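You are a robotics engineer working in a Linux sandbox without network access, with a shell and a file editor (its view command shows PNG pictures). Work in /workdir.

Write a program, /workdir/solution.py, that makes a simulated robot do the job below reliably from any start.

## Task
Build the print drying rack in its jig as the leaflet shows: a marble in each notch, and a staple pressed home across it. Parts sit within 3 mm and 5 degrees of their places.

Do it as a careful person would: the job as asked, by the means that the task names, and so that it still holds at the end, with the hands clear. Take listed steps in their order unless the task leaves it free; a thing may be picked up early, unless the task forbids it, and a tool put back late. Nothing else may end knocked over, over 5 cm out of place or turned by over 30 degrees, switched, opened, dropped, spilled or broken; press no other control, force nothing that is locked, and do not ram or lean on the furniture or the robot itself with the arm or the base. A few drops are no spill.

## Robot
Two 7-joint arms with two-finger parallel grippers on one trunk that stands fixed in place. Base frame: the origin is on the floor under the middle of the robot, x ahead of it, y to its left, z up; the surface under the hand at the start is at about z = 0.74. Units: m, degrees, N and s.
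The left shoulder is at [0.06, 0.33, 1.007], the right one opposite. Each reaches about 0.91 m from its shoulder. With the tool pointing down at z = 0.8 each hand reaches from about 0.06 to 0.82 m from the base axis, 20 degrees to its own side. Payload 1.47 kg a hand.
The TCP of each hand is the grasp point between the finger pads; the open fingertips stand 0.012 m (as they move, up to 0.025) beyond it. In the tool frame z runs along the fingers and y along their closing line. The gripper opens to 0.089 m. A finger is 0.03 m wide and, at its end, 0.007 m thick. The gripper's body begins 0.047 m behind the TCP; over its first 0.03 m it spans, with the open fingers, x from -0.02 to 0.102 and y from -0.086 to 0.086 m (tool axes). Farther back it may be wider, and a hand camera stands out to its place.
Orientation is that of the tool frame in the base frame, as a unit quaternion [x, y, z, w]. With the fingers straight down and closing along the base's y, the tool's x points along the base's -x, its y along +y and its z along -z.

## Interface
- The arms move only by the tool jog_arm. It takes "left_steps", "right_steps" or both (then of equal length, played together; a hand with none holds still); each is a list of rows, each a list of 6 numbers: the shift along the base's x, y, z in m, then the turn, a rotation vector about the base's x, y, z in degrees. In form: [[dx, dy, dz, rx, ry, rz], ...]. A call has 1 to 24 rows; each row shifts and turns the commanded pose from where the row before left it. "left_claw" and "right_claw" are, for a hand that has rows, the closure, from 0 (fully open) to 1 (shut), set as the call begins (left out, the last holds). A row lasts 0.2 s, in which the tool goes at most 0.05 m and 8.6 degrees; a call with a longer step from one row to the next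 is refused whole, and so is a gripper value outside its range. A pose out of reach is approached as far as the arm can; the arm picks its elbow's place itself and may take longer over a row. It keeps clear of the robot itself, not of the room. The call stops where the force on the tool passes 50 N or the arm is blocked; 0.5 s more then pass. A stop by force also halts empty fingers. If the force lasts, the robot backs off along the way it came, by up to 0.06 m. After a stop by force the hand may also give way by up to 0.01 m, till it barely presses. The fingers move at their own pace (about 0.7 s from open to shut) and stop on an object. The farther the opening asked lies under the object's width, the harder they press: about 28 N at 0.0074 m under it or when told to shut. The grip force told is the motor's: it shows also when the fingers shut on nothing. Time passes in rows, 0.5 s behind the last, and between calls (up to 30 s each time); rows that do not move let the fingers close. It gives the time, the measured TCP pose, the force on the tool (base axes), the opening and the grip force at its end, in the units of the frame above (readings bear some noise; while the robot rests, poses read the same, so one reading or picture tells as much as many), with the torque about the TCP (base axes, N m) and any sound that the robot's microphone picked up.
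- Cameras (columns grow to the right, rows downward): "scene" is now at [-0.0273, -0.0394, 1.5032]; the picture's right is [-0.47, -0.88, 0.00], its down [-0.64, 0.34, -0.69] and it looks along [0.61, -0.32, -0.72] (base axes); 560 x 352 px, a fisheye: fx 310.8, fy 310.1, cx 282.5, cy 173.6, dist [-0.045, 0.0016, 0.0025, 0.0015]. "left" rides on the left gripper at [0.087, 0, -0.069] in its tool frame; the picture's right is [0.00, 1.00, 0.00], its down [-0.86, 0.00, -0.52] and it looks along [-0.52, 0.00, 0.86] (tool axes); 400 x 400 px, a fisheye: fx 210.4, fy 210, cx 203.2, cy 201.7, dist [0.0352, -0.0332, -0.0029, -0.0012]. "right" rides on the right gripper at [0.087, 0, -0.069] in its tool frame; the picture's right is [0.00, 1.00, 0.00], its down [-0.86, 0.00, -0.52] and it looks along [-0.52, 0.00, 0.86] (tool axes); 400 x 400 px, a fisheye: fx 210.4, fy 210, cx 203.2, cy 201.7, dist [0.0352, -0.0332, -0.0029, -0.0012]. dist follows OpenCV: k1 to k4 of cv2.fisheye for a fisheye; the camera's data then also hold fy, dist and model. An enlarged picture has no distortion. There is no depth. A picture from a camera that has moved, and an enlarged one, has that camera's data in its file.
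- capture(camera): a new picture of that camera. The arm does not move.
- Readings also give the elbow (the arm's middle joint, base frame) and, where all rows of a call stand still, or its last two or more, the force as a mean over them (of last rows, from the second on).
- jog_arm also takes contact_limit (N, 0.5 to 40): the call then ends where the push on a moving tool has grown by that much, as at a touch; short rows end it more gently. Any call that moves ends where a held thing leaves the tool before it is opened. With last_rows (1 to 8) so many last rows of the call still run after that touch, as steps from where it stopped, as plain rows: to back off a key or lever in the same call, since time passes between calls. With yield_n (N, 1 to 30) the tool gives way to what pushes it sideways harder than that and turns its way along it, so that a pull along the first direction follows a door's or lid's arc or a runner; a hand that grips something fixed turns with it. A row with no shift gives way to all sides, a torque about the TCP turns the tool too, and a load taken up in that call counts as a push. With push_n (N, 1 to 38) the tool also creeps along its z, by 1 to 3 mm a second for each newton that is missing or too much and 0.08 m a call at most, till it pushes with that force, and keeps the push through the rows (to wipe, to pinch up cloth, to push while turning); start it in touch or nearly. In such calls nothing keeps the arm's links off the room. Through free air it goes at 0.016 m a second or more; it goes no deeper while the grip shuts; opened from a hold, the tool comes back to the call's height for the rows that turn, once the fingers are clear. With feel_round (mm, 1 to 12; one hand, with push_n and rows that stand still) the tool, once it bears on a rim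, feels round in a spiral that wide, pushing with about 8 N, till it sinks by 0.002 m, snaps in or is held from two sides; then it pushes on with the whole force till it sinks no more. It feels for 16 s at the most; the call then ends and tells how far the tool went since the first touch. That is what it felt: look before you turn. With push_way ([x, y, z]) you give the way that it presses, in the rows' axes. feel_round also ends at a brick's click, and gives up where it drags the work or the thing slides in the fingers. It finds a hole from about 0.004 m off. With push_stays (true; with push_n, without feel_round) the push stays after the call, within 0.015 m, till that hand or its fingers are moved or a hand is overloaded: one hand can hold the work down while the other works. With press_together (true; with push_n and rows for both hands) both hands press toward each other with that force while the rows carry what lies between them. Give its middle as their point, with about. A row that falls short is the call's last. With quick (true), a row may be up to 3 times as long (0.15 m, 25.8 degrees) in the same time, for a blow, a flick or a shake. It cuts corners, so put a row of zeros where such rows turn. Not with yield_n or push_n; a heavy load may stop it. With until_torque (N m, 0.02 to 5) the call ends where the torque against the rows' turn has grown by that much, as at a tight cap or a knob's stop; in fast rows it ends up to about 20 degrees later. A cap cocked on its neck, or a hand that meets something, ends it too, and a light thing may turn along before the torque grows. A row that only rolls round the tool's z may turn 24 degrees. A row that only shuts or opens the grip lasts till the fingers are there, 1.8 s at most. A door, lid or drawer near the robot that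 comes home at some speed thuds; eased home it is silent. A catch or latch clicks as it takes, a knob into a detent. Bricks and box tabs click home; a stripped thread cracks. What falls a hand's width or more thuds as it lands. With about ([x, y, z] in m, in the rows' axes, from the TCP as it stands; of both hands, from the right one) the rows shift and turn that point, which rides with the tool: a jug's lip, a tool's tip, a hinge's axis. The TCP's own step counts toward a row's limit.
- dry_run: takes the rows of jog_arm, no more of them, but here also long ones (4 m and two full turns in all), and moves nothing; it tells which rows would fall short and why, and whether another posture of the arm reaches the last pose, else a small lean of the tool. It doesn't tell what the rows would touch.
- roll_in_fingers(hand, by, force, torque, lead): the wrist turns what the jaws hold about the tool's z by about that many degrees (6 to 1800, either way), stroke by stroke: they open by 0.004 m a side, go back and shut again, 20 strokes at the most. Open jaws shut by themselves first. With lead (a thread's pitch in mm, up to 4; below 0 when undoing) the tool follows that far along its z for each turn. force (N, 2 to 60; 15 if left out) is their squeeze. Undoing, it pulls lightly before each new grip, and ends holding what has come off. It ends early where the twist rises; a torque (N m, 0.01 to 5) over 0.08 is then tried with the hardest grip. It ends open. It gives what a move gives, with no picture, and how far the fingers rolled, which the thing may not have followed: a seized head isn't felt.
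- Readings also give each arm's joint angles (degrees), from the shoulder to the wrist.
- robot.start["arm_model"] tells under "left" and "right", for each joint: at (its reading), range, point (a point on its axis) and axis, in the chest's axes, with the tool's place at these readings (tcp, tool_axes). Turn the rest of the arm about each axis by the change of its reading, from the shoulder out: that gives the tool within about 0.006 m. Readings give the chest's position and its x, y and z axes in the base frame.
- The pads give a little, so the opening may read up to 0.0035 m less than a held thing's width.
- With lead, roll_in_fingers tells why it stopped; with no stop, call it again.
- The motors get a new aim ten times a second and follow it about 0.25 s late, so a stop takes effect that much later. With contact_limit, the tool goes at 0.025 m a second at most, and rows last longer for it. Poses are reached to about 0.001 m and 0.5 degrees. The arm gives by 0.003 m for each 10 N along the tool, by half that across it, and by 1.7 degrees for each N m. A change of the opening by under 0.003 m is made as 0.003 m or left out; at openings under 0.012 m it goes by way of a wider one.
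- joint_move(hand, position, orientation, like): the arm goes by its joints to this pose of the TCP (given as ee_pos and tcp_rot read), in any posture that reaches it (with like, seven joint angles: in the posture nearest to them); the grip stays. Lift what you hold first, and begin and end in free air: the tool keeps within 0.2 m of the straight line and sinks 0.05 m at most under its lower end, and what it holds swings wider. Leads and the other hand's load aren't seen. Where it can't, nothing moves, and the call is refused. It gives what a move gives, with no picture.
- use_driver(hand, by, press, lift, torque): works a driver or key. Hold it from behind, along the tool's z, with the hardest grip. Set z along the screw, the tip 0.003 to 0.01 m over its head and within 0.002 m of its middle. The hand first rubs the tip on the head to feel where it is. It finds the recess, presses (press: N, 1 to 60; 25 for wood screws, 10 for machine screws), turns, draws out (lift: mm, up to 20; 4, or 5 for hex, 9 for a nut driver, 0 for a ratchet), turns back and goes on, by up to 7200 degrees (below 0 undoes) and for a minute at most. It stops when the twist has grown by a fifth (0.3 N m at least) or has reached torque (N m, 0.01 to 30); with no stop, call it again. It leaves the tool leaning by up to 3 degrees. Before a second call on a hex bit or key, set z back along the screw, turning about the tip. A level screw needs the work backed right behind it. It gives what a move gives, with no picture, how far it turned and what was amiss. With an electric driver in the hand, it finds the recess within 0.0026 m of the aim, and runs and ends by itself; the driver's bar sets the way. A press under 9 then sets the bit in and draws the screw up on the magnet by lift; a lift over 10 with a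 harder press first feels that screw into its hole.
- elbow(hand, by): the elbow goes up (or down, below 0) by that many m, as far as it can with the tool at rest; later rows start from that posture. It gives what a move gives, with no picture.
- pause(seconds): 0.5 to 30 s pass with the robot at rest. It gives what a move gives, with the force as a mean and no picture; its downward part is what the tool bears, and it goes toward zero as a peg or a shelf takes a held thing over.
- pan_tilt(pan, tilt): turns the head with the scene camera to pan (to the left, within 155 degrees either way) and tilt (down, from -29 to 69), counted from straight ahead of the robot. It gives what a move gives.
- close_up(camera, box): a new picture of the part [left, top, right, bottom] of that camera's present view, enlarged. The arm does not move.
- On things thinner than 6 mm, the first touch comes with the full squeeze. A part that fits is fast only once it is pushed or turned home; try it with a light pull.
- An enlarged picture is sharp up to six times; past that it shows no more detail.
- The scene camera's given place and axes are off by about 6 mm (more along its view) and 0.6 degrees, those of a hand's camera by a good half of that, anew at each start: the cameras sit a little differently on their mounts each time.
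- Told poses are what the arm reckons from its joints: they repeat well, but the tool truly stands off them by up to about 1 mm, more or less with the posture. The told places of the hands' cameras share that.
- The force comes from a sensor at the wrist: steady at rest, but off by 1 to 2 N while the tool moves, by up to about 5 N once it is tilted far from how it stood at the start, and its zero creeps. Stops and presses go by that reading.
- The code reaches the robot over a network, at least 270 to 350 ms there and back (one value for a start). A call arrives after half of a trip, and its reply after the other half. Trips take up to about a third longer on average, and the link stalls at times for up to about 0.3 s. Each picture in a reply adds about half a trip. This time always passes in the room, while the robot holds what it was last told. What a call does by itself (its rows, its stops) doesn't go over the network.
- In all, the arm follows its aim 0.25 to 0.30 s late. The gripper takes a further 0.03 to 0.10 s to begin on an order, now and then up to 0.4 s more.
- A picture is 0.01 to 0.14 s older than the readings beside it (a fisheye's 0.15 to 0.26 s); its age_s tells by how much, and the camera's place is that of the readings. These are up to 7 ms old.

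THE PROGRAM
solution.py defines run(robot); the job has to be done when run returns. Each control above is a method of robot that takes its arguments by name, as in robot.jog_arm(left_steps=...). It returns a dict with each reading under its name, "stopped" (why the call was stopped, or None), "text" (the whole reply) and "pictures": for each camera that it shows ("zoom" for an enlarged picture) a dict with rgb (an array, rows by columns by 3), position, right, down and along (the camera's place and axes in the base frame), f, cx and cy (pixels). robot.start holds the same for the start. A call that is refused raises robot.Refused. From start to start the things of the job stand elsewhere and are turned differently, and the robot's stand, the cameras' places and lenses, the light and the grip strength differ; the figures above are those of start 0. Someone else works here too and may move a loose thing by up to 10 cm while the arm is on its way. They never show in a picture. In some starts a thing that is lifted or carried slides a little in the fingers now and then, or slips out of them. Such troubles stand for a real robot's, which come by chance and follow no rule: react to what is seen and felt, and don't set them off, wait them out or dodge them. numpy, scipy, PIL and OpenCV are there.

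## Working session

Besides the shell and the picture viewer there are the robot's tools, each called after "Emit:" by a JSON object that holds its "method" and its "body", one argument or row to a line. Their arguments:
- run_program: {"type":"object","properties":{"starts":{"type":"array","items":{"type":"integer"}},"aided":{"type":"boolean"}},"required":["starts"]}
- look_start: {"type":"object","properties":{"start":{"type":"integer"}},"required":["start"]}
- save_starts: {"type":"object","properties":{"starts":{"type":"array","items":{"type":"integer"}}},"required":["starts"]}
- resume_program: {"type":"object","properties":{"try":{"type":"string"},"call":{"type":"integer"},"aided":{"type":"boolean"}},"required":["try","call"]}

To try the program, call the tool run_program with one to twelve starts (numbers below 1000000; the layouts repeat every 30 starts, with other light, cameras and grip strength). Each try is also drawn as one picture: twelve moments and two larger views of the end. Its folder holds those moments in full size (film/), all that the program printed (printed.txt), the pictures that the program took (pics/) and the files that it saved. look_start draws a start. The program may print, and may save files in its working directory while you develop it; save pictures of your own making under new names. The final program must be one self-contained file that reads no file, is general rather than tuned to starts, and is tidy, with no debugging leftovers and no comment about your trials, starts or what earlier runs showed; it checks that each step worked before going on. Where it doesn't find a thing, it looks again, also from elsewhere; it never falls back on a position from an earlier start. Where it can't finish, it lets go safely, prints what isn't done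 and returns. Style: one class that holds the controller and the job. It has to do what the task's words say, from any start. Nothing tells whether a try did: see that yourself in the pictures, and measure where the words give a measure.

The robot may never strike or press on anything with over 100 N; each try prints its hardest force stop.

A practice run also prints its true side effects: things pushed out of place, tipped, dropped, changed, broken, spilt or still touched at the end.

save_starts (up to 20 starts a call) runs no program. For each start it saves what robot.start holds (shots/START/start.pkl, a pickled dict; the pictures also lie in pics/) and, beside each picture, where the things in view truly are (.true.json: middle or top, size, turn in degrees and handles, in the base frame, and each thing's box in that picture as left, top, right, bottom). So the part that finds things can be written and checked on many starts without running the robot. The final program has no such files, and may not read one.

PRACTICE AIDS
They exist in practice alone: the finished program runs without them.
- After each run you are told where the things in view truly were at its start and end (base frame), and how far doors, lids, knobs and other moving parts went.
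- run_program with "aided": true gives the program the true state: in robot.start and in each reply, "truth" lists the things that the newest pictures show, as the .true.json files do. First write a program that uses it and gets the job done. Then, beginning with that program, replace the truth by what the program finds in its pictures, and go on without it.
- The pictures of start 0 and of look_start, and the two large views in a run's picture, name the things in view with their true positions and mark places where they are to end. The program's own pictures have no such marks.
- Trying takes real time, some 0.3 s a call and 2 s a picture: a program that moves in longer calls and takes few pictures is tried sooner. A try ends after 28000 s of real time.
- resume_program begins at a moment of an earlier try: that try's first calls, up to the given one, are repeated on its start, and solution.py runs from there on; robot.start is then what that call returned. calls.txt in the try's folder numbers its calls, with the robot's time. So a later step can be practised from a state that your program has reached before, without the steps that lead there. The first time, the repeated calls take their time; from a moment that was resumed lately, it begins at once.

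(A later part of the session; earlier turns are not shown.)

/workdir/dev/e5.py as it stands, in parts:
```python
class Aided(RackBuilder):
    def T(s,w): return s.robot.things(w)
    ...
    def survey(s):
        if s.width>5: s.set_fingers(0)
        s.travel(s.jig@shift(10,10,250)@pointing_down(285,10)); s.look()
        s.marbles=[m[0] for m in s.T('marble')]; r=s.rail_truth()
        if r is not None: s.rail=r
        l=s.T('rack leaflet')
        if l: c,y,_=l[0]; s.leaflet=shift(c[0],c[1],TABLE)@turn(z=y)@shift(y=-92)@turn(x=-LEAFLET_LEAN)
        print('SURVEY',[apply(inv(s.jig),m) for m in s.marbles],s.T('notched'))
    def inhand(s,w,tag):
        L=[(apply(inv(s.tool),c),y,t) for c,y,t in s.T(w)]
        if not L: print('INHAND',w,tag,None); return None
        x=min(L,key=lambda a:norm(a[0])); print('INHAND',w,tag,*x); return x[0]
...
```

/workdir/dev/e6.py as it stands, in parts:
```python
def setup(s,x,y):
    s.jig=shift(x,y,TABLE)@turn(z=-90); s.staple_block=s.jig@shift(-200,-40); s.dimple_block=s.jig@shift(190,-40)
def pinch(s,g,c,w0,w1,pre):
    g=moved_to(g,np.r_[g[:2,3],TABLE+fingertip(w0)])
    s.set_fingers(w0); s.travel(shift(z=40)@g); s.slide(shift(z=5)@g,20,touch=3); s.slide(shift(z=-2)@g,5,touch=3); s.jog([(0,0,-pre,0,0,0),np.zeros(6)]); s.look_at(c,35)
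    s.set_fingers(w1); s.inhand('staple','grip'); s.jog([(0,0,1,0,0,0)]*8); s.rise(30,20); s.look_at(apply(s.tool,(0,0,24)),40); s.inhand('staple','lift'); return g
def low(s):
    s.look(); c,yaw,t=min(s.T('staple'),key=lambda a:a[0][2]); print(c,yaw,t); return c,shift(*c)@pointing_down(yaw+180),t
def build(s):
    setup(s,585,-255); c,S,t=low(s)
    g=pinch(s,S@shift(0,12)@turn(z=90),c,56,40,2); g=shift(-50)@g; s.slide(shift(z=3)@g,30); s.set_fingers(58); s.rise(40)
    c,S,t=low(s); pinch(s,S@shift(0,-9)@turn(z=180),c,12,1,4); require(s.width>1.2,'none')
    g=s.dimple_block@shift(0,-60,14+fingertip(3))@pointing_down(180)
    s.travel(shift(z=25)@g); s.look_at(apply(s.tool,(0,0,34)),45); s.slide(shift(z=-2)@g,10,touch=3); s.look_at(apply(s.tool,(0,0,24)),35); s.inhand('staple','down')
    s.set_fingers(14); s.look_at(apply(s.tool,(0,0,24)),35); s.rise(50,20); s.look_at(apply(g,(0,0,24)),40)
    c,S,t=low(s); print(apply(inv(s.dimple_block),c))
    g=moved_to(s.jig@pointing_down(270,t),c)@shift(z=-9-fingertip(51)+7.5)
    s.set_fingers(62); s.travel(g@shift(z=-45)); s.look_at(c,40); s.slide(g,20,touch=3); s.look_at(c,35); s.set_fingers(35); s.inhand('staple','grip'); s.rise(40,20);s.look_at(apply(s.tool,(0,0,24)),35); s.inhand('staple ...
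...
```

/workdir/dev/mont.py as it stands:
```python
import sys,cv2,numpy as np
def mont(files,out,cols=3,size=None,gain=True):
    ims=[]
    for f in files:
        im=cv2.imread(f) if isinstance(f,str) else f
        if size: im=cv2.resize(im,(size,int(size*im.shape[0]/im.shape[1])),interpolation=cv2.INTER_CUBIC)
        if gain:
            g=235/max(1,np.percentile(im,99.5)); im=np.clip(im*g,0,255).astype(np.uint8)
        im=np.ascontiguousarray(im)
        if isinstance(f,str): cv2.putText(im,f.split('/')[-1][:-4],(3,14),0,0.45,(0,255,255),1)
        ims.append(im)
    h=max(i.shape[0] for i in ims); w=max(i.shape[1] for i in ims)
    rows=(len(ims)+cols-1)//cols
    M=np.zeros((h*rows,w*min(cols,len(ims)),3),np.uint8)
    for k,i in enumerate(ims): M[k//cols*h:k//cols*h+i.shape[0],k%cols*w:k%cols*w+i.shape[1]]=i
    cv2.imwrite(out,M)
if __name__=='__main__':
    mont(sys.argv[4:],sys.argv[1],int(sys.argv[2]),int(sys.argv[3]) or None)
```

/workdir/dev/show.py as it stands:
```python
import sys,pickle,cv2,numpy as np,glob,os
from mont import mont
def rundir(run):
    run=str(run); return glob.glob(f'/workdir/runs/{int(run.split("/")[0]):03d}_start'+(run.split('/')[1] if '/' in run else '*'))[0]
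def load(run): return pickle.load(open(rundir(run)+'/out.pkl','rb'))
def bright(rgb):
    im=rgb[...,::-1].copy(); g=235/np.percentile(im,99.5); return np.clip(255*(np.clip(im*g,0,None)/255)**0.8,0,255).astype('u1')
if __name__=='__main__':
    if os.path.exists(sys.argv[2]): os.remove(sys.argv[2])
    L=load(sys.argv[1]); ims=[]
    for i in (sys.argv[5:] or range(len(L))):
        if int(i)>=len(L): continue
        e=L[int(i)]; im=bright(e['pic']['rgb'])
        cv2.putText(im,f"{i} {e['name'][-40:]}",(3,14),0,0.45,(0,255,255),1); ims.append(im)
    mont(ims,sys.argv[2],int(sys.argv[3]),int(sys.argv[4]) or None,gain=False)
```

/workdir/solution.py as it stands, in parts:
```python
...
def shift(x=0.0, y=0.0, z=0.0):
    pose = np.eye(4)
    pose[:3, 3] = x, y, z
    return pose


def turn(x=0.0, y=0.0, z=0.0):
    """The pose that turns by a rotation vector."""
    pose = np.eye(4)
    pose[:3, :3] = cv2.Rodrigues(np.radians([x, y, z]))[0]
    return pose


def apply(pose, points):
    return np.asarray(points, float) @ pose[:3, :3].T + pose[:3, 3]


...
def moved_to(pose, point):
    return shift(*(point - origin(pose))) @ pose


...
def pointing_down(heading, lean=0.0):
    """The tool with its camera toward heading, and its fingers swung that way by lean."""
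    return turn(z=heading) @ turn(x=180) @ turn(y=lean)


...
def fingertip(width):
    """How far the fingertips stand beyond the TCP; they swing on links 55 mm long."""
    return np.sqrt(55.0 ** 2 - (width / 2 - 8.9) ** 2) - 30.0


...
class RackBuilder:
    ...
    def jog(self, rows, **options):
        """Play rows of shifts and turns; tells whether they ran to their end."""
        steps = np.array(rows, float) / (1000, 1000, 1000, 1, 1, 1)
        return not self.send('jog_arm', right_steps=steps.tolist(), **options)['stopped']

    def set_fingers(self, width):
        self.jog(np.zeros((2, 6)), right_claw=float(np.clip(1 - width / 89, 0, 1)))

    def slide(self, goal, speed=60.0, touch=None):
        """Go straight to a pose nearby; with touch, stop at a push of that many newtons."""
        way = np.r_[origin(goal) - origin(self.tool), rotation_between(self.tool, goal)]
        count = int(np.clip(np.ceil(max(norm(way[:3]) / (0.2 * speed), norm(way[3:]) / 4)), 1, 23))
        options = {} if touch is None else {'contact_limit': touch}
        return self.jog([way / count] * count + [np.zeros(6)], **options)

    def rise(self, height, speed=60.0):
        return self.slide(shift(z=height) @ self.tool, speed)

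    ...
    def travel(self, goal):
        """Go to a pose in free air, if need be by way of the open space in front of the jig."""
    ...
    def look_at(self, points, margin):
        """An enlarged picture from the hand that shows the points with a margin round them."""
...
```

View /workdir/dev/a.png

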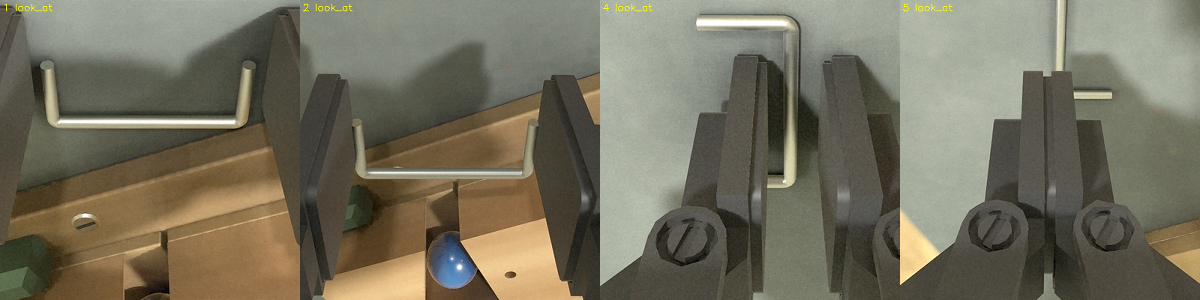

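```bash
cd /workdir && python3 - <<'EOF'
s=open('dev/e6.py').read()
i=s.index('def build(s)')
s=s[:i]+'''def roll(s,c,d,h,lean,x,pre):
    g=moved_to(s.jig@pointing_down(h,lean),c+(0,0,10))@shift(-x,0,-fingertip(0))
    if s.width>2: s.set_fingers(0)
    s.travel(shift(z=30)@g); s.slide(shift(z=4)@g,20,touch=2); s.slide(shift(z=-3)@g,4,touch=1.5); s.jog([(0,0,-pre,0,0,0),np.zeros(6)])
    near=lambda:min((m for m,_,_ in s.T('marble')),key=lambda m:norm(m-c))-c
    s.look_at(c,35); print('PRESSED',near())
    d=s.jig[:3,:3]@np.r_[d,0]; n=int(norm(d))+1; s.jog([np.r_[d/n,0,0,0]]*n+[np.zeros(6)]); print('ROLLED',d,near())
    s.jog([(0,0,1,0,0,0)]*6); print('LIFT',near()); s.rise(30); s.look_at(c,35); print('END',near()); return c+near()
def build(s):
    setup(s,585,-255); c,S,t=low(s)
    g=pinch(s,S@shift(0,12)@turn(z=90),c,56,45,1)
    g=s.dimple_block@shift(0,-55,14+fingertip(51))@pointing_down(270)@shift(20)
    s.travel(shift(z=25)@g); s.slide(shift(z=1)@g,10,touch=3); s.look_at(apply(s.tool,(-15,0,24)),35); s.inhand('staple','down')
    s.set_fingers(58); s.rise(50,20); s.look_at(apply(g,(-15,0,24)),40)
    c,S,t=low(s); print(apply(inv(s.dimple_block),c))
    g=moved_to(s.jig@pointing_down(270,t),c)@shift(z=-9-fingertip(51)+7.5)
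    s.set_fingers(62); s.travel(g@shift(z=-45)); s.look_at(c,40); s.slide(g,20,touch=3); s.set_fingers(35); s.inhand('staple','grip'); s.rise(40,20);s.look_at(apply(s.tool,(0,0,24)),35); s.inhand('staple','lift')
    s.rise(-40,20); s.set_fingers(60); s.slide(g@shift(z=-60)); s.survey()
    c=min(s.marbles,key=lambda m:m[1])
    c=roll(s,c,(-3,-12),270,0,-6,1); c=roll(s,c,(3,12),270,0,10,1); c=roll(s,c,(4,8),270,0,0,1); c=roll(s,c,(-4,-8),270,0,-6,1)
Aided.build=build
'''
open('dev/e6.py','w').write(s)
EOF
cat dev/p/1_*.py dev/p/2_*.py dev/p/3_*.py dev/e5.py dev/e6.py dev/rec.py > solution.py
```

```text
(no output)
```

Emit:
{"method": "resume_program", "body": {
  "try": "009_start31",
  "call": 211,
  "aided": true
}}

```text
start 31: the program ran to its end; ended at 414 s after 14 calls; force stops 0; side effects: none; picture: runs/014_start31/film.png
truly, at the start (base frame, m): notched rail middle [0.442, -0.258, 0.753], turned -114.0 degrees; blue marble middle [0.485, -0.497, 0.75], turned 150.0 degrees; blue marble middle [0.567, -0.483, 0.75], turned -164.0 degrees; blue marble middle [0.629, -0.496, 0.75], turned -125.0 degrees; wire staple middle [0.5, -0.055, 0.757], turned -90.0 degrees; wire staple middle [0.545, -0.055, 0.757], turned -90.0 degrees; white sample box right front ear middle [0.478, 0.137, 0.741], turned to -0.0 degrees (shut 90.0, open 0.0); blue bundle middle [0.565, 0.055, 0.748], turned 0.0 degrees; white sample box right side middle [0.565, 0.137, 0.741], turned to 0.0 degrees (shut 90.0, open 0.0); white sample box inner wall middle [0.418, 0.29, 0.741], turned to -0.0 degrees (shut 90.0, open 0.0); white sample box wall top middle [0.447, 0.29, 0.741], turned to -0.0 degrees (shut 90.0, open 0.0); white sample box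 front wall middle [0.477, 0.29, 0.741], turned to -0.0 degrees (shut 90.0, open 0.0); white sample box right back ear middle [0.653, 0.137, 0.741], turned to 0.0 degrees (shut 90.0, open 0.0); white sample box middle [0.565, 0.29, 0.741], turned -90.0 degrees
truly, at the end (base frame, m): notched rail middle [0.586, -0.254, 0.762], turned -90.0 degrees; blue marble middle [0.583, -0.328, 0.763], turned -22.0 degrees; wire staple middle [0.477, -0.387, 0.742], turned -161.0 degrees; wire staple middle [0.583, -0.254, 0.768], turned -90.0 degrees; drying rack leaflet middle [0.792, -0.29, 0.873], turned -80.0 degrees; white sample box inner wall middle [0.418, 0.29, 0.741], turned to -0.0 degrees (shut 90.0, open 0.0); white sample box wall top middle [0.447, 0.29, 0.741], turned to -0.0 degrees (shut 90.0, open 0.0); white sample box front wall middle [0.477, 0.29, 0.741], turned to -0.0 degrees (shut 90.0, open 0.0); white sample box right front ear middle [0.478, 0.137, 0.741], turned to -0.0 degrees (shut 90.0, open 0.0); white sample box middle [0.565, 0.29, 0.741], turned -90.0 degrees; white sample box left front ear middle [0.478, 0.443, 0.741], turned to -0.0 degrees (shut 90.0, open 0.0); white sample box right side middle [0.565, 0.137, 0.741], turned to 0.0 degrees (shut 90.0, open 0.0); white sample box left side middle [0.565, 0.443, 0.741], turned to 0.0 degrees (shut 90.0, open 0.0); white sample box back wall middle [0.653, 0.29, 0.741], turned to -0.0 degrees (shut 90.0, open 0.0); blue bundle middle [0.565, 0.055, 0.748], turned 0.0 degrees; white sample box right back ear middle [0.653, 0.137, 0.741], turned to 0.0 degrees (shut 90.0, open 0.0)
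truly, parts that move: white sample box right front ear turns from 90 (shut) to 0 (open) degrees: -0 at the start, -0 to -0 on the way, -0 at the end; white sample box right side turns from 90 (shut) to 0 (open) degrees: 0 at the start, 0 to 0 on the way, 0 at the end; white sample box inner wall turns from 90 (shut) to 0 (open) degrees: -0 at the start, -0 to -0 on the way, -0 at the end; white sample box wall top turns from 90 (shut) to 0 (open) degrees: -0 at the start, -0 to -0 on the way, -0 at the end; white sample box front wall turns from 90 (shut) to 0 (open) degrees: -0 at the start, -0 to -0 on the way, -0 at the end; white sample box right back ear turns from 90 (shut) to 0 (open) degrees: 0 at the start, 0 to 0 on the way, 0 at the end; white sample box left front ear turns from 90 (shut) to 0 (open) degrees: -0 at the start, -0 to -0 on the way, -0 at the end; white sample box left side turns from 90 (shut) to 0 (open) degrees: 0 at the start, 0 to 0 on the way, 0 at the end
```

```bash
cd /workdir && grep -v -e " pic" -e swing -e rise runs/014_start31/log.txt | sed 's/  */ /g;s/STOP.*/STOP/;s/ t[0-9.]* / /' | cut -c1-90 | head -80; cd dev; python3 show.py 14 a.png 6 300 3 4 6 7 9 11
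```

```text
[ 516. -303. 742.] 66.0 90
#2 set_fingers [ 594.9 -265.2 989.7] F [-0.4 0. -0.1] w 55.9 0.1 
#4 slide [ 504.9 -298. 766.5] F [-0.6 -0.4 -0.3] w 55.9 0.1 
#5 slide [ 504.8 -298. 761.9] F [-0.2 0. 0.1] w 55.9 0.0 STOP
#6 [ 504.7 -297.9 761.8] F [-1. 0.1 2.5] w 56.4 0.4 
#8 set_fingers [ 505.9 -297.8 763. ] F [-2.2 1.1 6.5] w 50.9 16.7 
INHAND staple grip [-12.2 -0.2 21. ] 66.0 90
#9 [ 504.6 -298.6 769.2] F [-0.2 -0.3 -0.6] w 50.9 16.2 
INHAND staple lift [-12.1 -0.7 21. ] 66.0 90
Traceback (most recent call last):
 File "solution.py", line 659, in run
 r.b = globals().get('Aided', RackBuilder)(r); r.b.build()
 ~~~~~~~~~^^
 File "solution.py", line 608, in build
 s.travel(shift(z=25)@g); s.slide(shift(z=1)@g,10,touch=3); s.look_at(apply(s.tool,(-15,0,
 ~~~~~~~~^^^^^^^^^^^^^^^
 File "solution.py", line 428, in travel
 require(not reply['stopped'], 'the arm was stopped on its way')
 ~~~~~~~^^^^^^^^^^^^^^^^^^^^^^^^^^^^^^^^^^^^^^^^^^^^^^^^^^^^^^^^
 File "solution.py", line 52, in require
 raise RuntimeError(trouble)
RuntimeError: the arm was stopped on its way
Traceback (most recent call last):
  File "/workdir/dev/show.py", line 15, in <module>
    mont(ims,sys.argv[2],int(sys.argv[3]),int(sys.argv[4]) or None,gain=False)
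    ~~~~^^^^^^^^^^^^^^^^^^^^^^^^^^^^^^^^^^^^^^^^^^^^^^^^^^^^^^^^^^^^^^^^^^^^^^
  File "/workdir/dev/mont.py", line 12, in mont
    h=max(i.shape[0] for i in ims); w=max(i.shape[1] for i in ims)
ValueError: max() iterable argument is empty
```

View /workdir/dev/a.png

```text
The path /workdir/dev/a.png does not exist. Please provide a valid path.
```

```bash
cd /workdir && ls -la . dev dev/p runs | head -150 && cat dev/p/1_geometry.py
```

```text
.:
total 64
drwxr-xr-x  7 agent agent  4096 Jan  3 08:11 .
drwxr-xr-x 22 root  root   4096 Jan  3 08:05 ..
drwxr-xr-x  3 agent agent  4096 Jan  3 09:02 dev
drwxr-xr-x  2 agent agent  4096 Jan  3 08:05 pics
drwxr-xr-x 24 agent agent  4096 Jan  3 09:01 runs
drwxr-xr-x 32 agent agent  4096 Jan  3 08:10 shots
-rw-r--r--  1 agent agent 33359 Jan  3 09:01 solution.py
drwxr-xr-x  3 agent agent  4096 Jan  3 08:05 start0

dev:
total 19012
drwxr-xr-x 3 agent agent    4096 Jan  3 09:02 .
drwxr-xr-x 7 agent agent    4096 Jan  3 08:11 ..
-rw-r--r-- 1 agent agent    1562 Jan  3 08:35 J.pkl
-rw-r--r-- 1 agent agent    1183 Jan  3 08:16 arm.py
-rw-r--r-- 1 agent agent 2244170 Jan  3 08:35 b.png
-rw-r--r-- 1 agent agent    4182 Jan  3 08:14 ba.py
-rw-r--r-- 1 agent agent    2851 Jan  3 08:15 ba2.py
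-rw-r--r-- 1 agent agent    4017 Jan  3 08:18 base.py
-rw-r--r-- 1 agent agent    1373 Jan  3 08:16 base2.py
-rw-r--r-- 1 agent agent 1289067 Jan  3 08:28 c.png
-rw-r--r-- 1 agent agent    1623 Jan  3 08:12 e1.py
-rw-r--r-- 1 agent agent    2552 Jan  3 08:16 e2.py
-rw-r--r-- 1 agent agent    1674 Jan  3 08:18 e3.py
-rw-r--r-- 1 agent agent     740 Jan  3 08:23 e4.py
-rw-r--r-- 1 agent agent    7892 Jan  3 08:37 e5.py
-rw-r--r-- 1 agent agent    2308 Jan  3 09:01 e6.py
-rw-r--r-- 1 agent agent     387 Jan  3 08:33 jigs.py
-rw-r--r-- 1 agent agent     473 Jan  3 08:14 kin.py
-rw-r--r-- 1 agent agent 3224381 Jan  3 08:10 m0.png
-rw-r--r-- 1 agent agent 3105981 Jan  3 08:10 m12.png
-rw-r--r-- 1 agent agent 3101889 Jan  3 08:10 m18.png
-rw-r--r-- 1 agent agent 3221732 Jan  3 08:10 m24.png
-rw-r--r-- 1 agent agent     184 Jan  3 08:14 m4.npy
-rw-r--r-- 1 agent agent 3153396 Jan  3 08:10 m6.png
-rw-r--r-- 1 agent agent     904 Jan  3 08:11 mont.py
drwxr-xr-x 2 agent agent    4096 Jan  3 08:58 p
-rw-r--r-- 1 agent agent     256 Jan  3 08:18 pr.sh
-rw-r--r-- 1 agent agent    2815 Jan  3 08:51 rec.py
-rw-r--r-- 1 agent agent     849 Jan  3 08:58 show.py
-rw-r--r-- 1 agent agent     720 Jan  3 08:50 slips.py
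-rw-r--r-- 1 agent agent     301 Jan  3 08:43 sum.sh
-rw-r--r-- 1 agent agent     311 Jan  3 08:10 truth.py

dev/p:
total 32
drwxr-xr-x 2 agent agent 4096 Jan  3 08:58 .
drwxr-xr-x 3 agent agent 4096 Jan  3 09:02 ..
-rw-r--r-- 1 agent agent 7555 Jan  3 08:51 1_geometry.py
-rw-r--r-- 1 agent agent 5348 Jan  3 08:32 2_vision.py
-rw-r--r-- 1 agent agent 7441 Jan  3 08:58 3_control.py

runs:
total 96
drwxr-xr-x 24 agent agent 4096 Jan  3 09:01 .
drwxr-xr-x  7 agent agent 4096 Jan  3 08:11 ..
drwxr-xr-x  4 agent agent 4096 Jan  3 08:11 003_start0
drwxr-xr-x  4 agent agent 4096 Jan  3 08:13 004_start3
drwxr-xr-x  4 agent agent 4096 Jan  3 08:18 005_start3
drwxr-xr-x  4 agent agent 4096 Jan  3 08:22 006_start3
drwxr-xr-x  4 agent agent 4096 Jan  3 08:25 007_start3
drwxr-xr-x  4 agent agent 4096 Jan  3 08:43 008_start0
drwxr-xr-x  4 agent agent 4096 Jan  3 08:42 008_start7
drwxr-xr-x  4 agent agent 4096 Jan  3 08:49 009_start31
drwxr-xr-x  4 agent agent 4096 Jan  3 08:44 009_start32
drwxr-xr-x  4 agent agent 4096 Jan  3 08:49 009_start35
drwxr-xr-x  4 agent agent 4096 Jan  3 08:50 009_start36
drwxr-xr-x  4 agent agent 4096 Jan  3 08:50 009_start38
drwxr-xr-x  4 agent agent 4096 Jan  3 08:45 009_start41
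drwxr-xr-x  4 agent agent 4096 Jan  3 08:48 009_start42
drwxr-xr-x  4 agent agent 4096 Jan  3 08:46 009_start43
drwxr-xr-x  4 agent agent 4096 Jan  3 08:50 009_start49
drwxr-xr-x  4 agent agent 4096 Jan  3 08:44 009_start54
drwxr-xr-x  4 agent agent 4096 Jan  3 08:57 010_start31
drwxr-xr-x  4 agent agent 4096 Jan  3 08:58 011_start31
drwxr-xr-x  4 agent agent 4096 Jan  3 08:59 012_start31
drwxr-xr-x  4 agent agent 4096 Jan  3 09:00 013_start31
drwxr-xr-x  4 agent agent 4096 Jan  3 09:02 014_start31
"""Build the print drying rack: the rail into its jig, three marbles, three staples.

Lengths are in millimetres and angles in degrees; poses are 4 x 4 matrices. The frames of
the jig and of the rail have x along the rail, y away from the notches' mouths and z up.
The jig's origin lies on the table, the rail's in the middle of its top.
"""
from functools import lru_cache
from itertools import product

import cv2
import numpy as np
from numpy.linalg import inv, norm
from scipy.optimize import least_squares
from scipy.spatial.transform import Rotation

# The station, in the jig's frame. A box is its lowest and its highest corner.
TABLE = 740.0
PLATE_TOP = 9.0
PLATE = ((-145, -48, 0), (145, 48, PLATE_TOP))
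FENCES = (((96.5, 28.5, 0), (120.5, 40.5, 21)), ((96.5, -40.5, 0), (120.5, -28.5, 21)),
          ((120.5, -40.5, 0), (134.5, 40.5, 21)))
SCREWS = np.array([(x, y, 9.5) for x in (-80, 80) for y in (-39, 39)])
WALL = ((293, -900, -900), (900, 900, 900))
STAPLE_BLOCK = ((-33, -70, 0), (33, 70, 18))
DIMPLE_BLOCK = ((-20, -70, 0), (20, 70, 14))
BLOCK_PLACES = (-45, 0, 45)
LEAFLET = ((-212, -2, -30), (212, 60, 305))
LEAFLET_LEAN = 28

# The parts.
RAIL_WIDTH, RAIL_HEIGHT = 56.0, 26.0
RAIL = ((-120, -28, -RAIL_HEIGHT), (120, 28, 0))
NOTCHES = (76, 0, -76)
NOTCH_OUTLINE = np.array([(-15, -28), (-2.3, -28), (16.8, 14), (-15, 14)])
HOLE_LINE = -3.0
LEG_SPAN = 48.0
MARBLE_RADIUS = 10.0
MARBLE_PLACE = np.array([-3.0, -2.0, -12.0])
STAPLE_WIDTH, STAPLE_HEIGHT = 51.0, 21.0
STAPLE_TOP = 27.0

# The arm.
TRAVEL_HEIGHT = TABLE + 95
ELBOW_SWIVEL = 22
NEUTRAL_JOINTS = (-90, -30, 80, 120, 30, 60, 0)
JOINT_MARGIN = 6
HOVER = 60.0


def require(condition, trouble):
    if not condition:
        raise RuntimeError(trouble)


# ---------------------------------------------------------------- geometry

def shift(x=0.0, y=0.0, z=0.0):
    pose = np.eye(4)
    pose[:3, 3] = x, y, z
    return pose


def turn(x=0.0, y=0.0, z=0.0):
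    """The pose that turns by a rotation vector."""
    pose = np.eye(4)
    pose[:3, :3] = cv2.Rodrigues(np.radians([x, y, z]))[0]
    return pose


def apply(pose, points):
    return np.asarray(points, float) @ pose[:3, :3].T + pose[:3, 3]


def origin(pose):
    return pose[:3, 3].copy()


def moved_to(pose, point):
    return shift(*(point - origin(pose))) @ pose


def raised_to(pose, height):
    return shift(z=max(0.0, height - pose[2, 3])) @ pose


def rotation_between(first, second):
    """The rotation vector, in base axes, that turns the first pose into the second."""
    return Rotation.from_matrix(second[:3, :3] @ first[:3, :3].T).as_rotvec(degrees=True)


def unit(vector):
    return vector / norm(vector, axis=-1, keepdims=True)


def pointing_down(heading, lean=0.0):
    """The tool with its camera toward heading, and its fingers swung that way by lean."""
    return turn(z=heading) @ turn(x=180) @ turn(y=lean)


def distance(points, solids):
    """Each point's distance from the nearest solid: a pose, a box and a rounding radius."""
    nearest = np.full(np.shape(points)[:-1], np.inf)
    for pose, (low, high), rounding in solids:
        local = apply(inv(pose), points)
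        beyond = np.maximum(low - local, local - high)
        gap = norm(np.maximum(beyond, 0), axis=-1) + np.minimum(beyond.max(axis=-1), 0)
        nearest = np.minimum(nearest, gap - rounding)
    return nearest


def box_points(box, step):
    """Points spread over the faces of a box."""
    low, high = np.array(box, float)
    axes = [np.linspace(a, b, int(np.ceil((b - a) / step)) + 1) for a, b in zip(low, high)]
    points = np.array(list(product(*axes)))
    return points[((points == low) | (points == high)).any(axis=1)]


# ---------------------------------------------------------------- hand and arm

def fingertip(width):
    """How far the fingertips stand beyond the TCP; they swing on links 55 mm long."""
    return np.sqrt(55.0 ** 2 - (width / 2 - 8.9) ** 2) - 30.0


@lru_cache(maxsize=None)
def hand_points(width):
    """The outside of the gripper at an opening, in the tool frame."""
    pad, tip = width / 2, fingertip(width)
    half = np.vstack([box_points(box, step) for box, step in (
        (((-15, pad, tip - 12), (15, pad + 7, tip)), 4),
        (((-15, pad, tip - 40), (15, pad + 7, tip - 17)), 8),
        (((-9, pad + 7, tip - 40), (9, pad + 15, tip - 11)), 8),
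        (((-15, pad, tip - 55), (15, pad + 22, tip - 38)), 15),
        (((-15, pad, tip - 75), (15, pad + 38, tip - 52)), 20),
        (((-20, 0, -80), (20, 58 + 0.7 * pad, -47)), 25),
        (((-40, 0, -160), (40, 52, -80)), 40),
        (((-60, 0, -125), (-40, 20, -83)), 25),
        (((62, 0, -110), (108, 24, -47)), 25),
        (((-50, 0, -200), (50, 50, -150)), 50))])
    return np.vstack([half, half * (1, -1, 1)])


def arm_model(start):
    told = start['arm_model']['right']
    tool = shift(*(1000 * np.array(told['tcp'])))
    tool[:3, :3] = np.transpose(told['tool_axes'])
    chest = shift(*(1000 * np.array(start['chest position'])))
    chest[:3, :3] = np.transpose(start['chest axes'])
    return {'chest': chest, 'tool': tool, 'point': 1000 * np.array(told['point']),
            'axis': unit(np.array(told['axis'])), 'at': np.array(told['at']),
            'range': np.array(told['range'])}


def forward_kinematics(model, joints):
    """The tool's pose, and a point on each joint's axis with that axis."""
    chain, points, axes = model['chest'], [], []
    for point, axis, angle in zip(model['point'], model['axis'], joints - model['at']):
        points.append(apply(chain, point))
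        axes.append(chain[:3, :3] @ axis)
        link = turn(*(axis * angle))
        link[:3, 3] = point - link[:3, :3] @ point
        chain = chain @ link
    return chain @ model['tool'], points, axes


def arm_gaps(points, axes, solids):
    """How far the housings of the elbow and the wrist stay from the solids."""
    centres = [points[3] - 80 * axes[3], points[4] - 55 * axes[5], points[4],
               points[6] - 95 * axes[6]]
    return distance(centres, solids) - (60, 50, 50, 48)


def elbow_swivel(points):
    """How far the elbow leans to the left of the line from the shoulder to the wrist."""
    reach = unit(points[4] - points[0])
    left = unit(np.array([-reach[1], reach[0], 0]))
    elbow = points[3] - points[0]
    return np.degrees(np.arctan2(elbow @ left, elbow @ np.cross(reach, left)))


def inverse_kinematics(model, pose, solids):
    """Joint angles for a pose that keep the arm off the solids, or None."""
    def misfit(joints, limited):
        tool, points, axes = forward_kinematics(model, joints)
        return np.r_[3 * (origin(tool) - origin(pose)), 400 * (tool - pose)[:3, :3].ravel(),
                     2 * (joints - np.clip(joints, low, high))[:limited],
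                     0.05 * (elbow_swivel(points) - ELBOW_SWIVEL),
                     0.2 * np.minimum(arm_gaps(points, axes, solids) - 25, 0)]

    low, high = model['range'].T + [[JOINT_MARGIN], [-JOINT_MARGIN]]
    joints = np.array(NEUTRAL_JOINTS, float)
    joints[6] = -rotation_between(forward_kinematics(model, joints)[0], pose)[2]
    joints = least_squares(misfit, joints, args=(6,), method='lm', ftol=1e-3, max_nfev=300).x
    joints[6] = (joints[6] + 180) % 360 - 180
    fit = least_squares(misfit, joints, args=(7,), method='lm', ftol=1e-3, max_nfev=300)
    _, points, axes = forward_kinematics(model, fit.x)
    reached = np.abs(fit.fun[:19]).max() < 2 and -5 < elbow_swivel(points) < 55
    return fit.x if reached and arm_gaps(points, axes, solids).min() > 8 else None
```

```bash
cd /workdir && cat dev/p/2_vision.py dev/p/3_control.py
```

```text
# ---------------------------------------------------------------- pictures

def told_pose(picture):
    """The camera's pose as the robot tells it."""
    pose = shift(*(1000 * np.array(picture['position'])))
    axes = np.column_stack([picture['right'], picture['down'], picture['along']])
    pose[:3, :3] = Rotation.from_matrix(axes).as_matrix()
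    return pose


def image_radius(view, angle):
    """How far from the picture's centre a ray at an angle lands, in focal lengths."""
    if 'dist' not in view:
        return np.tan(np.minimum(angle, 1.5))
    return angle * np.polyval([*view['dist'][::-1], 1], angle ** 2)


def focal_lengths(view):
    return np.array([view['f'], view.get('fy', view['f'])])


def project(view, points):
    local = apply(inv(view['pose']), points)
    off_axis = norm(local[..., :2], axis=-1, keepdims=True) + 1e-9
    radius = image_radius(view, np.arctan2(off_axis, local[..., 2:]))
    return local[..., :2] / off_axis * radius * focal_lengths(view) + (view['cx'], view['cy'])


def in_picture(view, points):
    pixels = project(view, points)
    return ((pixels >= 0) & (pixels <= np.array(view['rgb'].shape[1::-1]) - 1)).all(axis=-1)


def seen_on(view, points, plane):
    """Where the camera's rays through the points meet the xy plane of a pose."""
    eye, normal = origin(view['pose']), plane[:3, 2]
    rays = np.asarray(points) - eye
    return eye + rays * np.expand_dims((origin(plane) - eye) @ normal / (rays @ normal), -1)


def flatten(view, plane, reach, step):
    """The picture drawn onto the xy plane of a pose, out to reach on either side."""
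    columns, rows = (np.arange(-n, n + 1) * step for n in np.round(np.divide(reach, step)))
    x, y = np.meshgrid(columns, rows)
    pixels = project(view, apply(plane, np.dstack([x, y, 0 * x]))).astype(np.float32)
    middle = pixels[len(rows) // 2:, len(columns) // 2:]
    blur = max(0.6, 0.4 * norm(middle[1, 1] - middle[0, 0]))
    smooth = cv2.GaussianBlur(view['rgb'].astype(np.float32), (0, 0), blur)
    return cv2.remap(smooth, pixels, None, cv2.INTER_CUBIC, borderMode=cv2.BORDER_REPLICATE)


def plane_point(image, column, row, step):
    """The point of its plane that a pixel of a flattened picture shows."""
    return np.array([column - image.shape[1] // 2, row - image.shape[0] // 2, 0]) * step


def log_colours(image):
    return np.log(np.maximum(image, 0).astype(np.float32) + 8)


def looks(image):
    """Warmth, greenness and brightness: channels in which a cast is only an offset."""
    red, green, blue = cv2.split(log_colours(image))
    return cv2.merge([red - blue, 2 * (green - 0.65 * red - 0.35 * blue), 0.6 * green])


def sketch(reach, patches):
    """A drawing of a thing on the mat from above; a patch is a colour and an outline."""
    fine = 4
    half = np.round(np.divide(reach, MAP_STEP)).astype(int)
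    image = np.full((*(2 * half[::-1] + 1) * fine, 3), MAT_COLOUR, np.uint8)
    for colour, outline in patches:
        pixels = (np.array(outline) / MAP_STEP + half + 0.5) * fine - 0.5
        cv2.fillPoly(image, [pixels.round().astype(np.int32)], colour)
    return looks(cv2.resize(image, None, fx=1 / fine, fy=1 / fine, interpolation=cv2.INTER_AREA))


def footprint(box):
    (left, near, _), (right, far, _) = box
    return np.array([(left, near), (right, near), (right, far), (left, far)])


def disc(x, y, radius):
    angles = np.radians(np.arange(0, 360, 15))
    return np.column_stack([x + radius * np.cos(angles), y + radius * np.sin(angles)])


def find_sketch(view, drawing, plane, reach, yaws=(0,)):
    """The pose within reach on a plane where the picture is most like a drawing, and how like."""
    size = norm(reach) + norm(drawing.shape[:2]) * MAP_STEP / 2
    image = looks(flatten(view, plane, (size, size), MAP_STEP))
    centre, best = (len(image) // 2,) * 2, (plane, -1.0)
    for yaw in yaws:
        turned = cv2.warpAffine(image, cv2.getRotationMatrix2D(centre, float(yaw), 1),
                                image.shape[:2], borderMode=cv2.BORDER_REPLICATE)
        likeness = cv2.matchTemplate(turned, drawing, cv2.TM_CCOEFF_NORMED)
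        rows, columns = np.nonzero(likeness > max(best[1], 0.2))
        places = np.column_stack([columns - likeness.shape[1] // 2, rows - len(likeness) // 2, 0 * rows])
        places = apply(turn(z=yaw), places * MAP_STEP)
        scores = likeness[rows, columns] * (np.abs(places[:, :2]) <= reach).all(axis=1)
        if scores.max(initial=-1) > best[1]:
            best = plane @ shift(*places[scores.argmax()]) @ turn(z=yaw), scores.max()
    return best


MAP_STEP = 2.0
MAT_COLOUR, WOOD, SHADED_WOOD = (70, 76, 73), (170, 130, 80), (55, 40, 25)
GREEN, PAPER, STEEL = (55, 88, 60), (210, 210, 200), (150, 145, 130)
JIG_SKETCH = sketch((157, 60), [(WOOD, footprint(PLATE))]
                    + [(GREEN, side * footprint(fence)) for fence in FENCES for side in (-1, 1)])
RAIL_SKETCH = sketch((130, 38), [(WOOD, footprint(RAIL))]
                     + [(SHADED_WOOD, NOTCH_OUTLINE + (notch, 0)) for notch in NOTCHES])
DIMPLE_SKETCH = sketch((34, 84), [(WOOD, footprint(DIMPLE_BLOCK))]
                       + [(SHADED_WOOD, disc(0, y, 5)) for y in BLOCK_PLACES])
STAPLE_SKETCH = sketch((45, 84), [(WOOD, footprint(STAPLE_BLOCK))])
LEAFLET_SKETCH = sketch((240, 30), [(PAPER, footprint(((-210, 0, 0), (210, 40, 0))))])


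class RackBuilder:
    """Drives the right arm through the steps of the leaflet, checking each of them."""

    def __init__(self, robot):
        self.robot = robot
        self.reading = dict(robot.start)
        self.arm = arm_model(robot.start)
        self.lens = robot.start['pictures']['right']
        self.camera = inv(self.tool) @ told_pose(self.lens)
        self.mount_error = np.eye(4)
        self.jig = self.rail = self.leaflet = self.staple_block = self.dimple_block = None
        self.marbles = []
        self.load = np.empty((0, 3))
        self.snaps = 0

    # ------------------------------------------------------------ readings

    def send(self, control, **arguments):
        reply = getattr(self.robot, control)(**arguments)
        self.reading.update(reply)
        self.snaps += any(line.startswith('heard') and 'snap' in line
                          for line in reply['text'].splitlines())
        return reply

    @property
    def tool(self):
        pose = shift(*(1000 * np.array(self.reading['right_ee_pos'])))
        pose[:3, :3] = Rotation.from_quat(self.reading['right_tcp_rot']).as_matrix()
        return pose

    @property
    def width(self):
        return 1000 * self.reading['right_width']

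    @property
    def force(self):
        return np.array(self.reading['right_wrist_force'])

    def holds(self, width):
        return -4.5 < self.width - width < 2.5

    # ------------------------------------------------------------ room to move

    def fixtures(self):
        """The solids that stay where they are."""
        solids = [(self.jig, PLATE, 0), (self.jig, WALL, 0)]
        solids += [(self.jig @ turn(z=yaw), fence, 0) for fence in FENCES for yaw in (0, 180)]
        others = ((self.staple_block, STAPLE_BLOCK, 0), (self.dimple_block, DIMPLE_BLOCK, 0),
                  (self.leaflet, LEAFLET, 0))
        return solids + [solid for solid in others if solid[0] is not None]

    def obstacles(self):
        solids = self.fixtures()
        solids += [(self.staple_block @ shift(y=y), ((-24, 0, 0), (24, 0, STAPLE_TOP - 2)), 2)
                   for y in BLOCK_PLACES if self.staple_block is not None]
        solids += [(shift(*marble), np.zeros((2, 3)), MARBLE_RADIUS) for marble in self.marbles]
        return solids + ([] if self.rail is None else [(self.rail, RAIL, 0)])

    def posture(self, pose):
        return inverse_kinematics(self.arm, pose, self.fixtures())

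    def way_is_clear(self, goal):
        """Whether the hand, its load and the arm stay clear on the way to these joint angles."""
        start, solids = np.array(self.reading['right_joint angles']), self.obstacles()
        body, gaps = np.vstack([hand_points(round(self.width)), self.load]), []
        for joints in np.linspace(start, goal, 8 + int(np.abs(goal - start).max() / 5)):
            tool, points, axes = forward_kinematics(self.arm, joints)
            placed = apply(tool, body)
            gaps.append(min(distance(placed, solids).min(), placed[:, 2].min() - TABLE - 15,
                            arm_gaps(points, axes, solids).min()))
        return gaps[-1] > 3 and min(gaps) >= min(14, gaps[0] - 2, gaps[-1] - 2)

    # ------------------------------------------------------------ motion

    def jog(self, rows, **options):
        """Play rows of shifts and turns; tells whether they ran to their end."""
        steps = np.array(rows, float) / (1000, 1000, 1000, 1, 1, 1)
        return not self.send('jog_arm', right_steps=steps.tolist(), **options)['stopped']

    def set_fingers(self, width):
        self.jog(np.zeros((2, 6)), right_claw=float(np.clip(1 - width / 89, 0, 1)))

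    def slide(self, goal, speed=60.0, touch=None):
        """Go straight to a pose nearby; with touch, stop at a push of that many newtons."""
        way = np.r_[origin(goal) - origin(self.tool), rotation_between(self.tool, goal)]
        count = int(np.clip(np.ceil(max(norm(way[:3]) / (0.2 * speed), norm(way[3:]) / 4)), 1, 23))
        options = {} if touch is None else {'contact_limit': touch}
        return self.jog([way / count] * count + [np.zeros(6)], **options)

    def rise(self, height, speed=60.0):
        return self.slide(shift(z=height) @ self.tool, speed)

    def swing(self, pose):
        """Go to a pose by the joints, if the way is clear."""
        joints = self.posture(pose)
        if joints is None or not self.way_is_clear(joints):
            return False
        try:
            reply = self.send('joint_move', hand='right', position=(origin(pose) / 1000).tolist(),
                              orientation=Rotation.from_matrix(pose[:3, :3]).as_quat().tolist(),
                              like=joints.tolist())
        except self.robot.Refused:
            return False
        require(not reply['stopped'], 'the arm was stopped on its way')
        return True

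    def travel(self, goal):
        """Go to a pose in free air, if need be by way of the open space in front of the jig."""
        if self.swing(goal):
            return
        height = max(TRAVEL_HEIGHT, min(self.tool[2, 3], goal[2, 3]))
        if self.tool[2, 3] < height - 2:
            require(self.slide(raised_to(self.tool, height)), 'the arm was stopped on its way up')
        hub = apply(self.jig, (-30, -80, height - TABLE))
        route = [moved_to(self.tool, hub), moved_to(goal, hub), raised_to(goal, height), goal]
        while route:
            reached = next((i for i in reversed(range(len(route))) if self.swing(route[i])), None)
            require(reached is not None, 'the arm has no clear way')
            route = route[reached + 1:]

    def best_pose(self, choices, widths, solids, least=1.0):
        """The cheapest of the (cost, pose) choices that is in reach and leaves the hand room."""
        body = np.vstack([hand_points(width) for width in widths])
        slack = np.where(body[:, 2] < -20, 0.5, 1.0)
        scored = []
        for cost, pose in choices:
            room = (distance(apply(pose, body), solids) * slack).min()
            if room >= least:
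                scored.append((cost + 40 / (min(room, 10) + 1), pose))
        for _, pose in sorted(scored, key=lambda choice: choice[0]):
            if all(self.posture(pose @ shift(z=-back)) is not None for back in (0, HOVER)):
                return pose
        return None

    # ------------------------------------------------------------ looking

    def view_of(self, picture):
        return dict(picture, pose=told_pose(picture) @ self.mount_error)

    def look(self):
        """A wide picture from the hand."""
        return self.view_of(self.robot.capture(camera='right')['pictures']['right'])

    def look_at(self, points, margin):
        """An enlarged picture from the hand that shows the points with a margin round them."""
        wide = dict(self.lens, pose=self.tool @ self.camera @ self.mount_error)
        around = np.reshape(points, (-1, 1, 3)) + margin * np.vstack([np.eye(3), -np.eye(3)])
        pixels = project(wide, around.reshape(-1, 3))
        size = np.array(wide['rgb'].shape[1::-1])
        half = np.clip(np.ptp(pixels, axis=0).max(), size.min() / 6, size.min() * 0.7) / 2
        middle = np.clip((pixels.min(axis=0) + pixels.max(axis=0)) / 2, half, size - half)
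        box = np.r_[middle - half, middle + half].round().astype(int).tolist()
        return self.view_of(self.robot.close_up(camera='right', box=box)['pictures']['zoom'])
```

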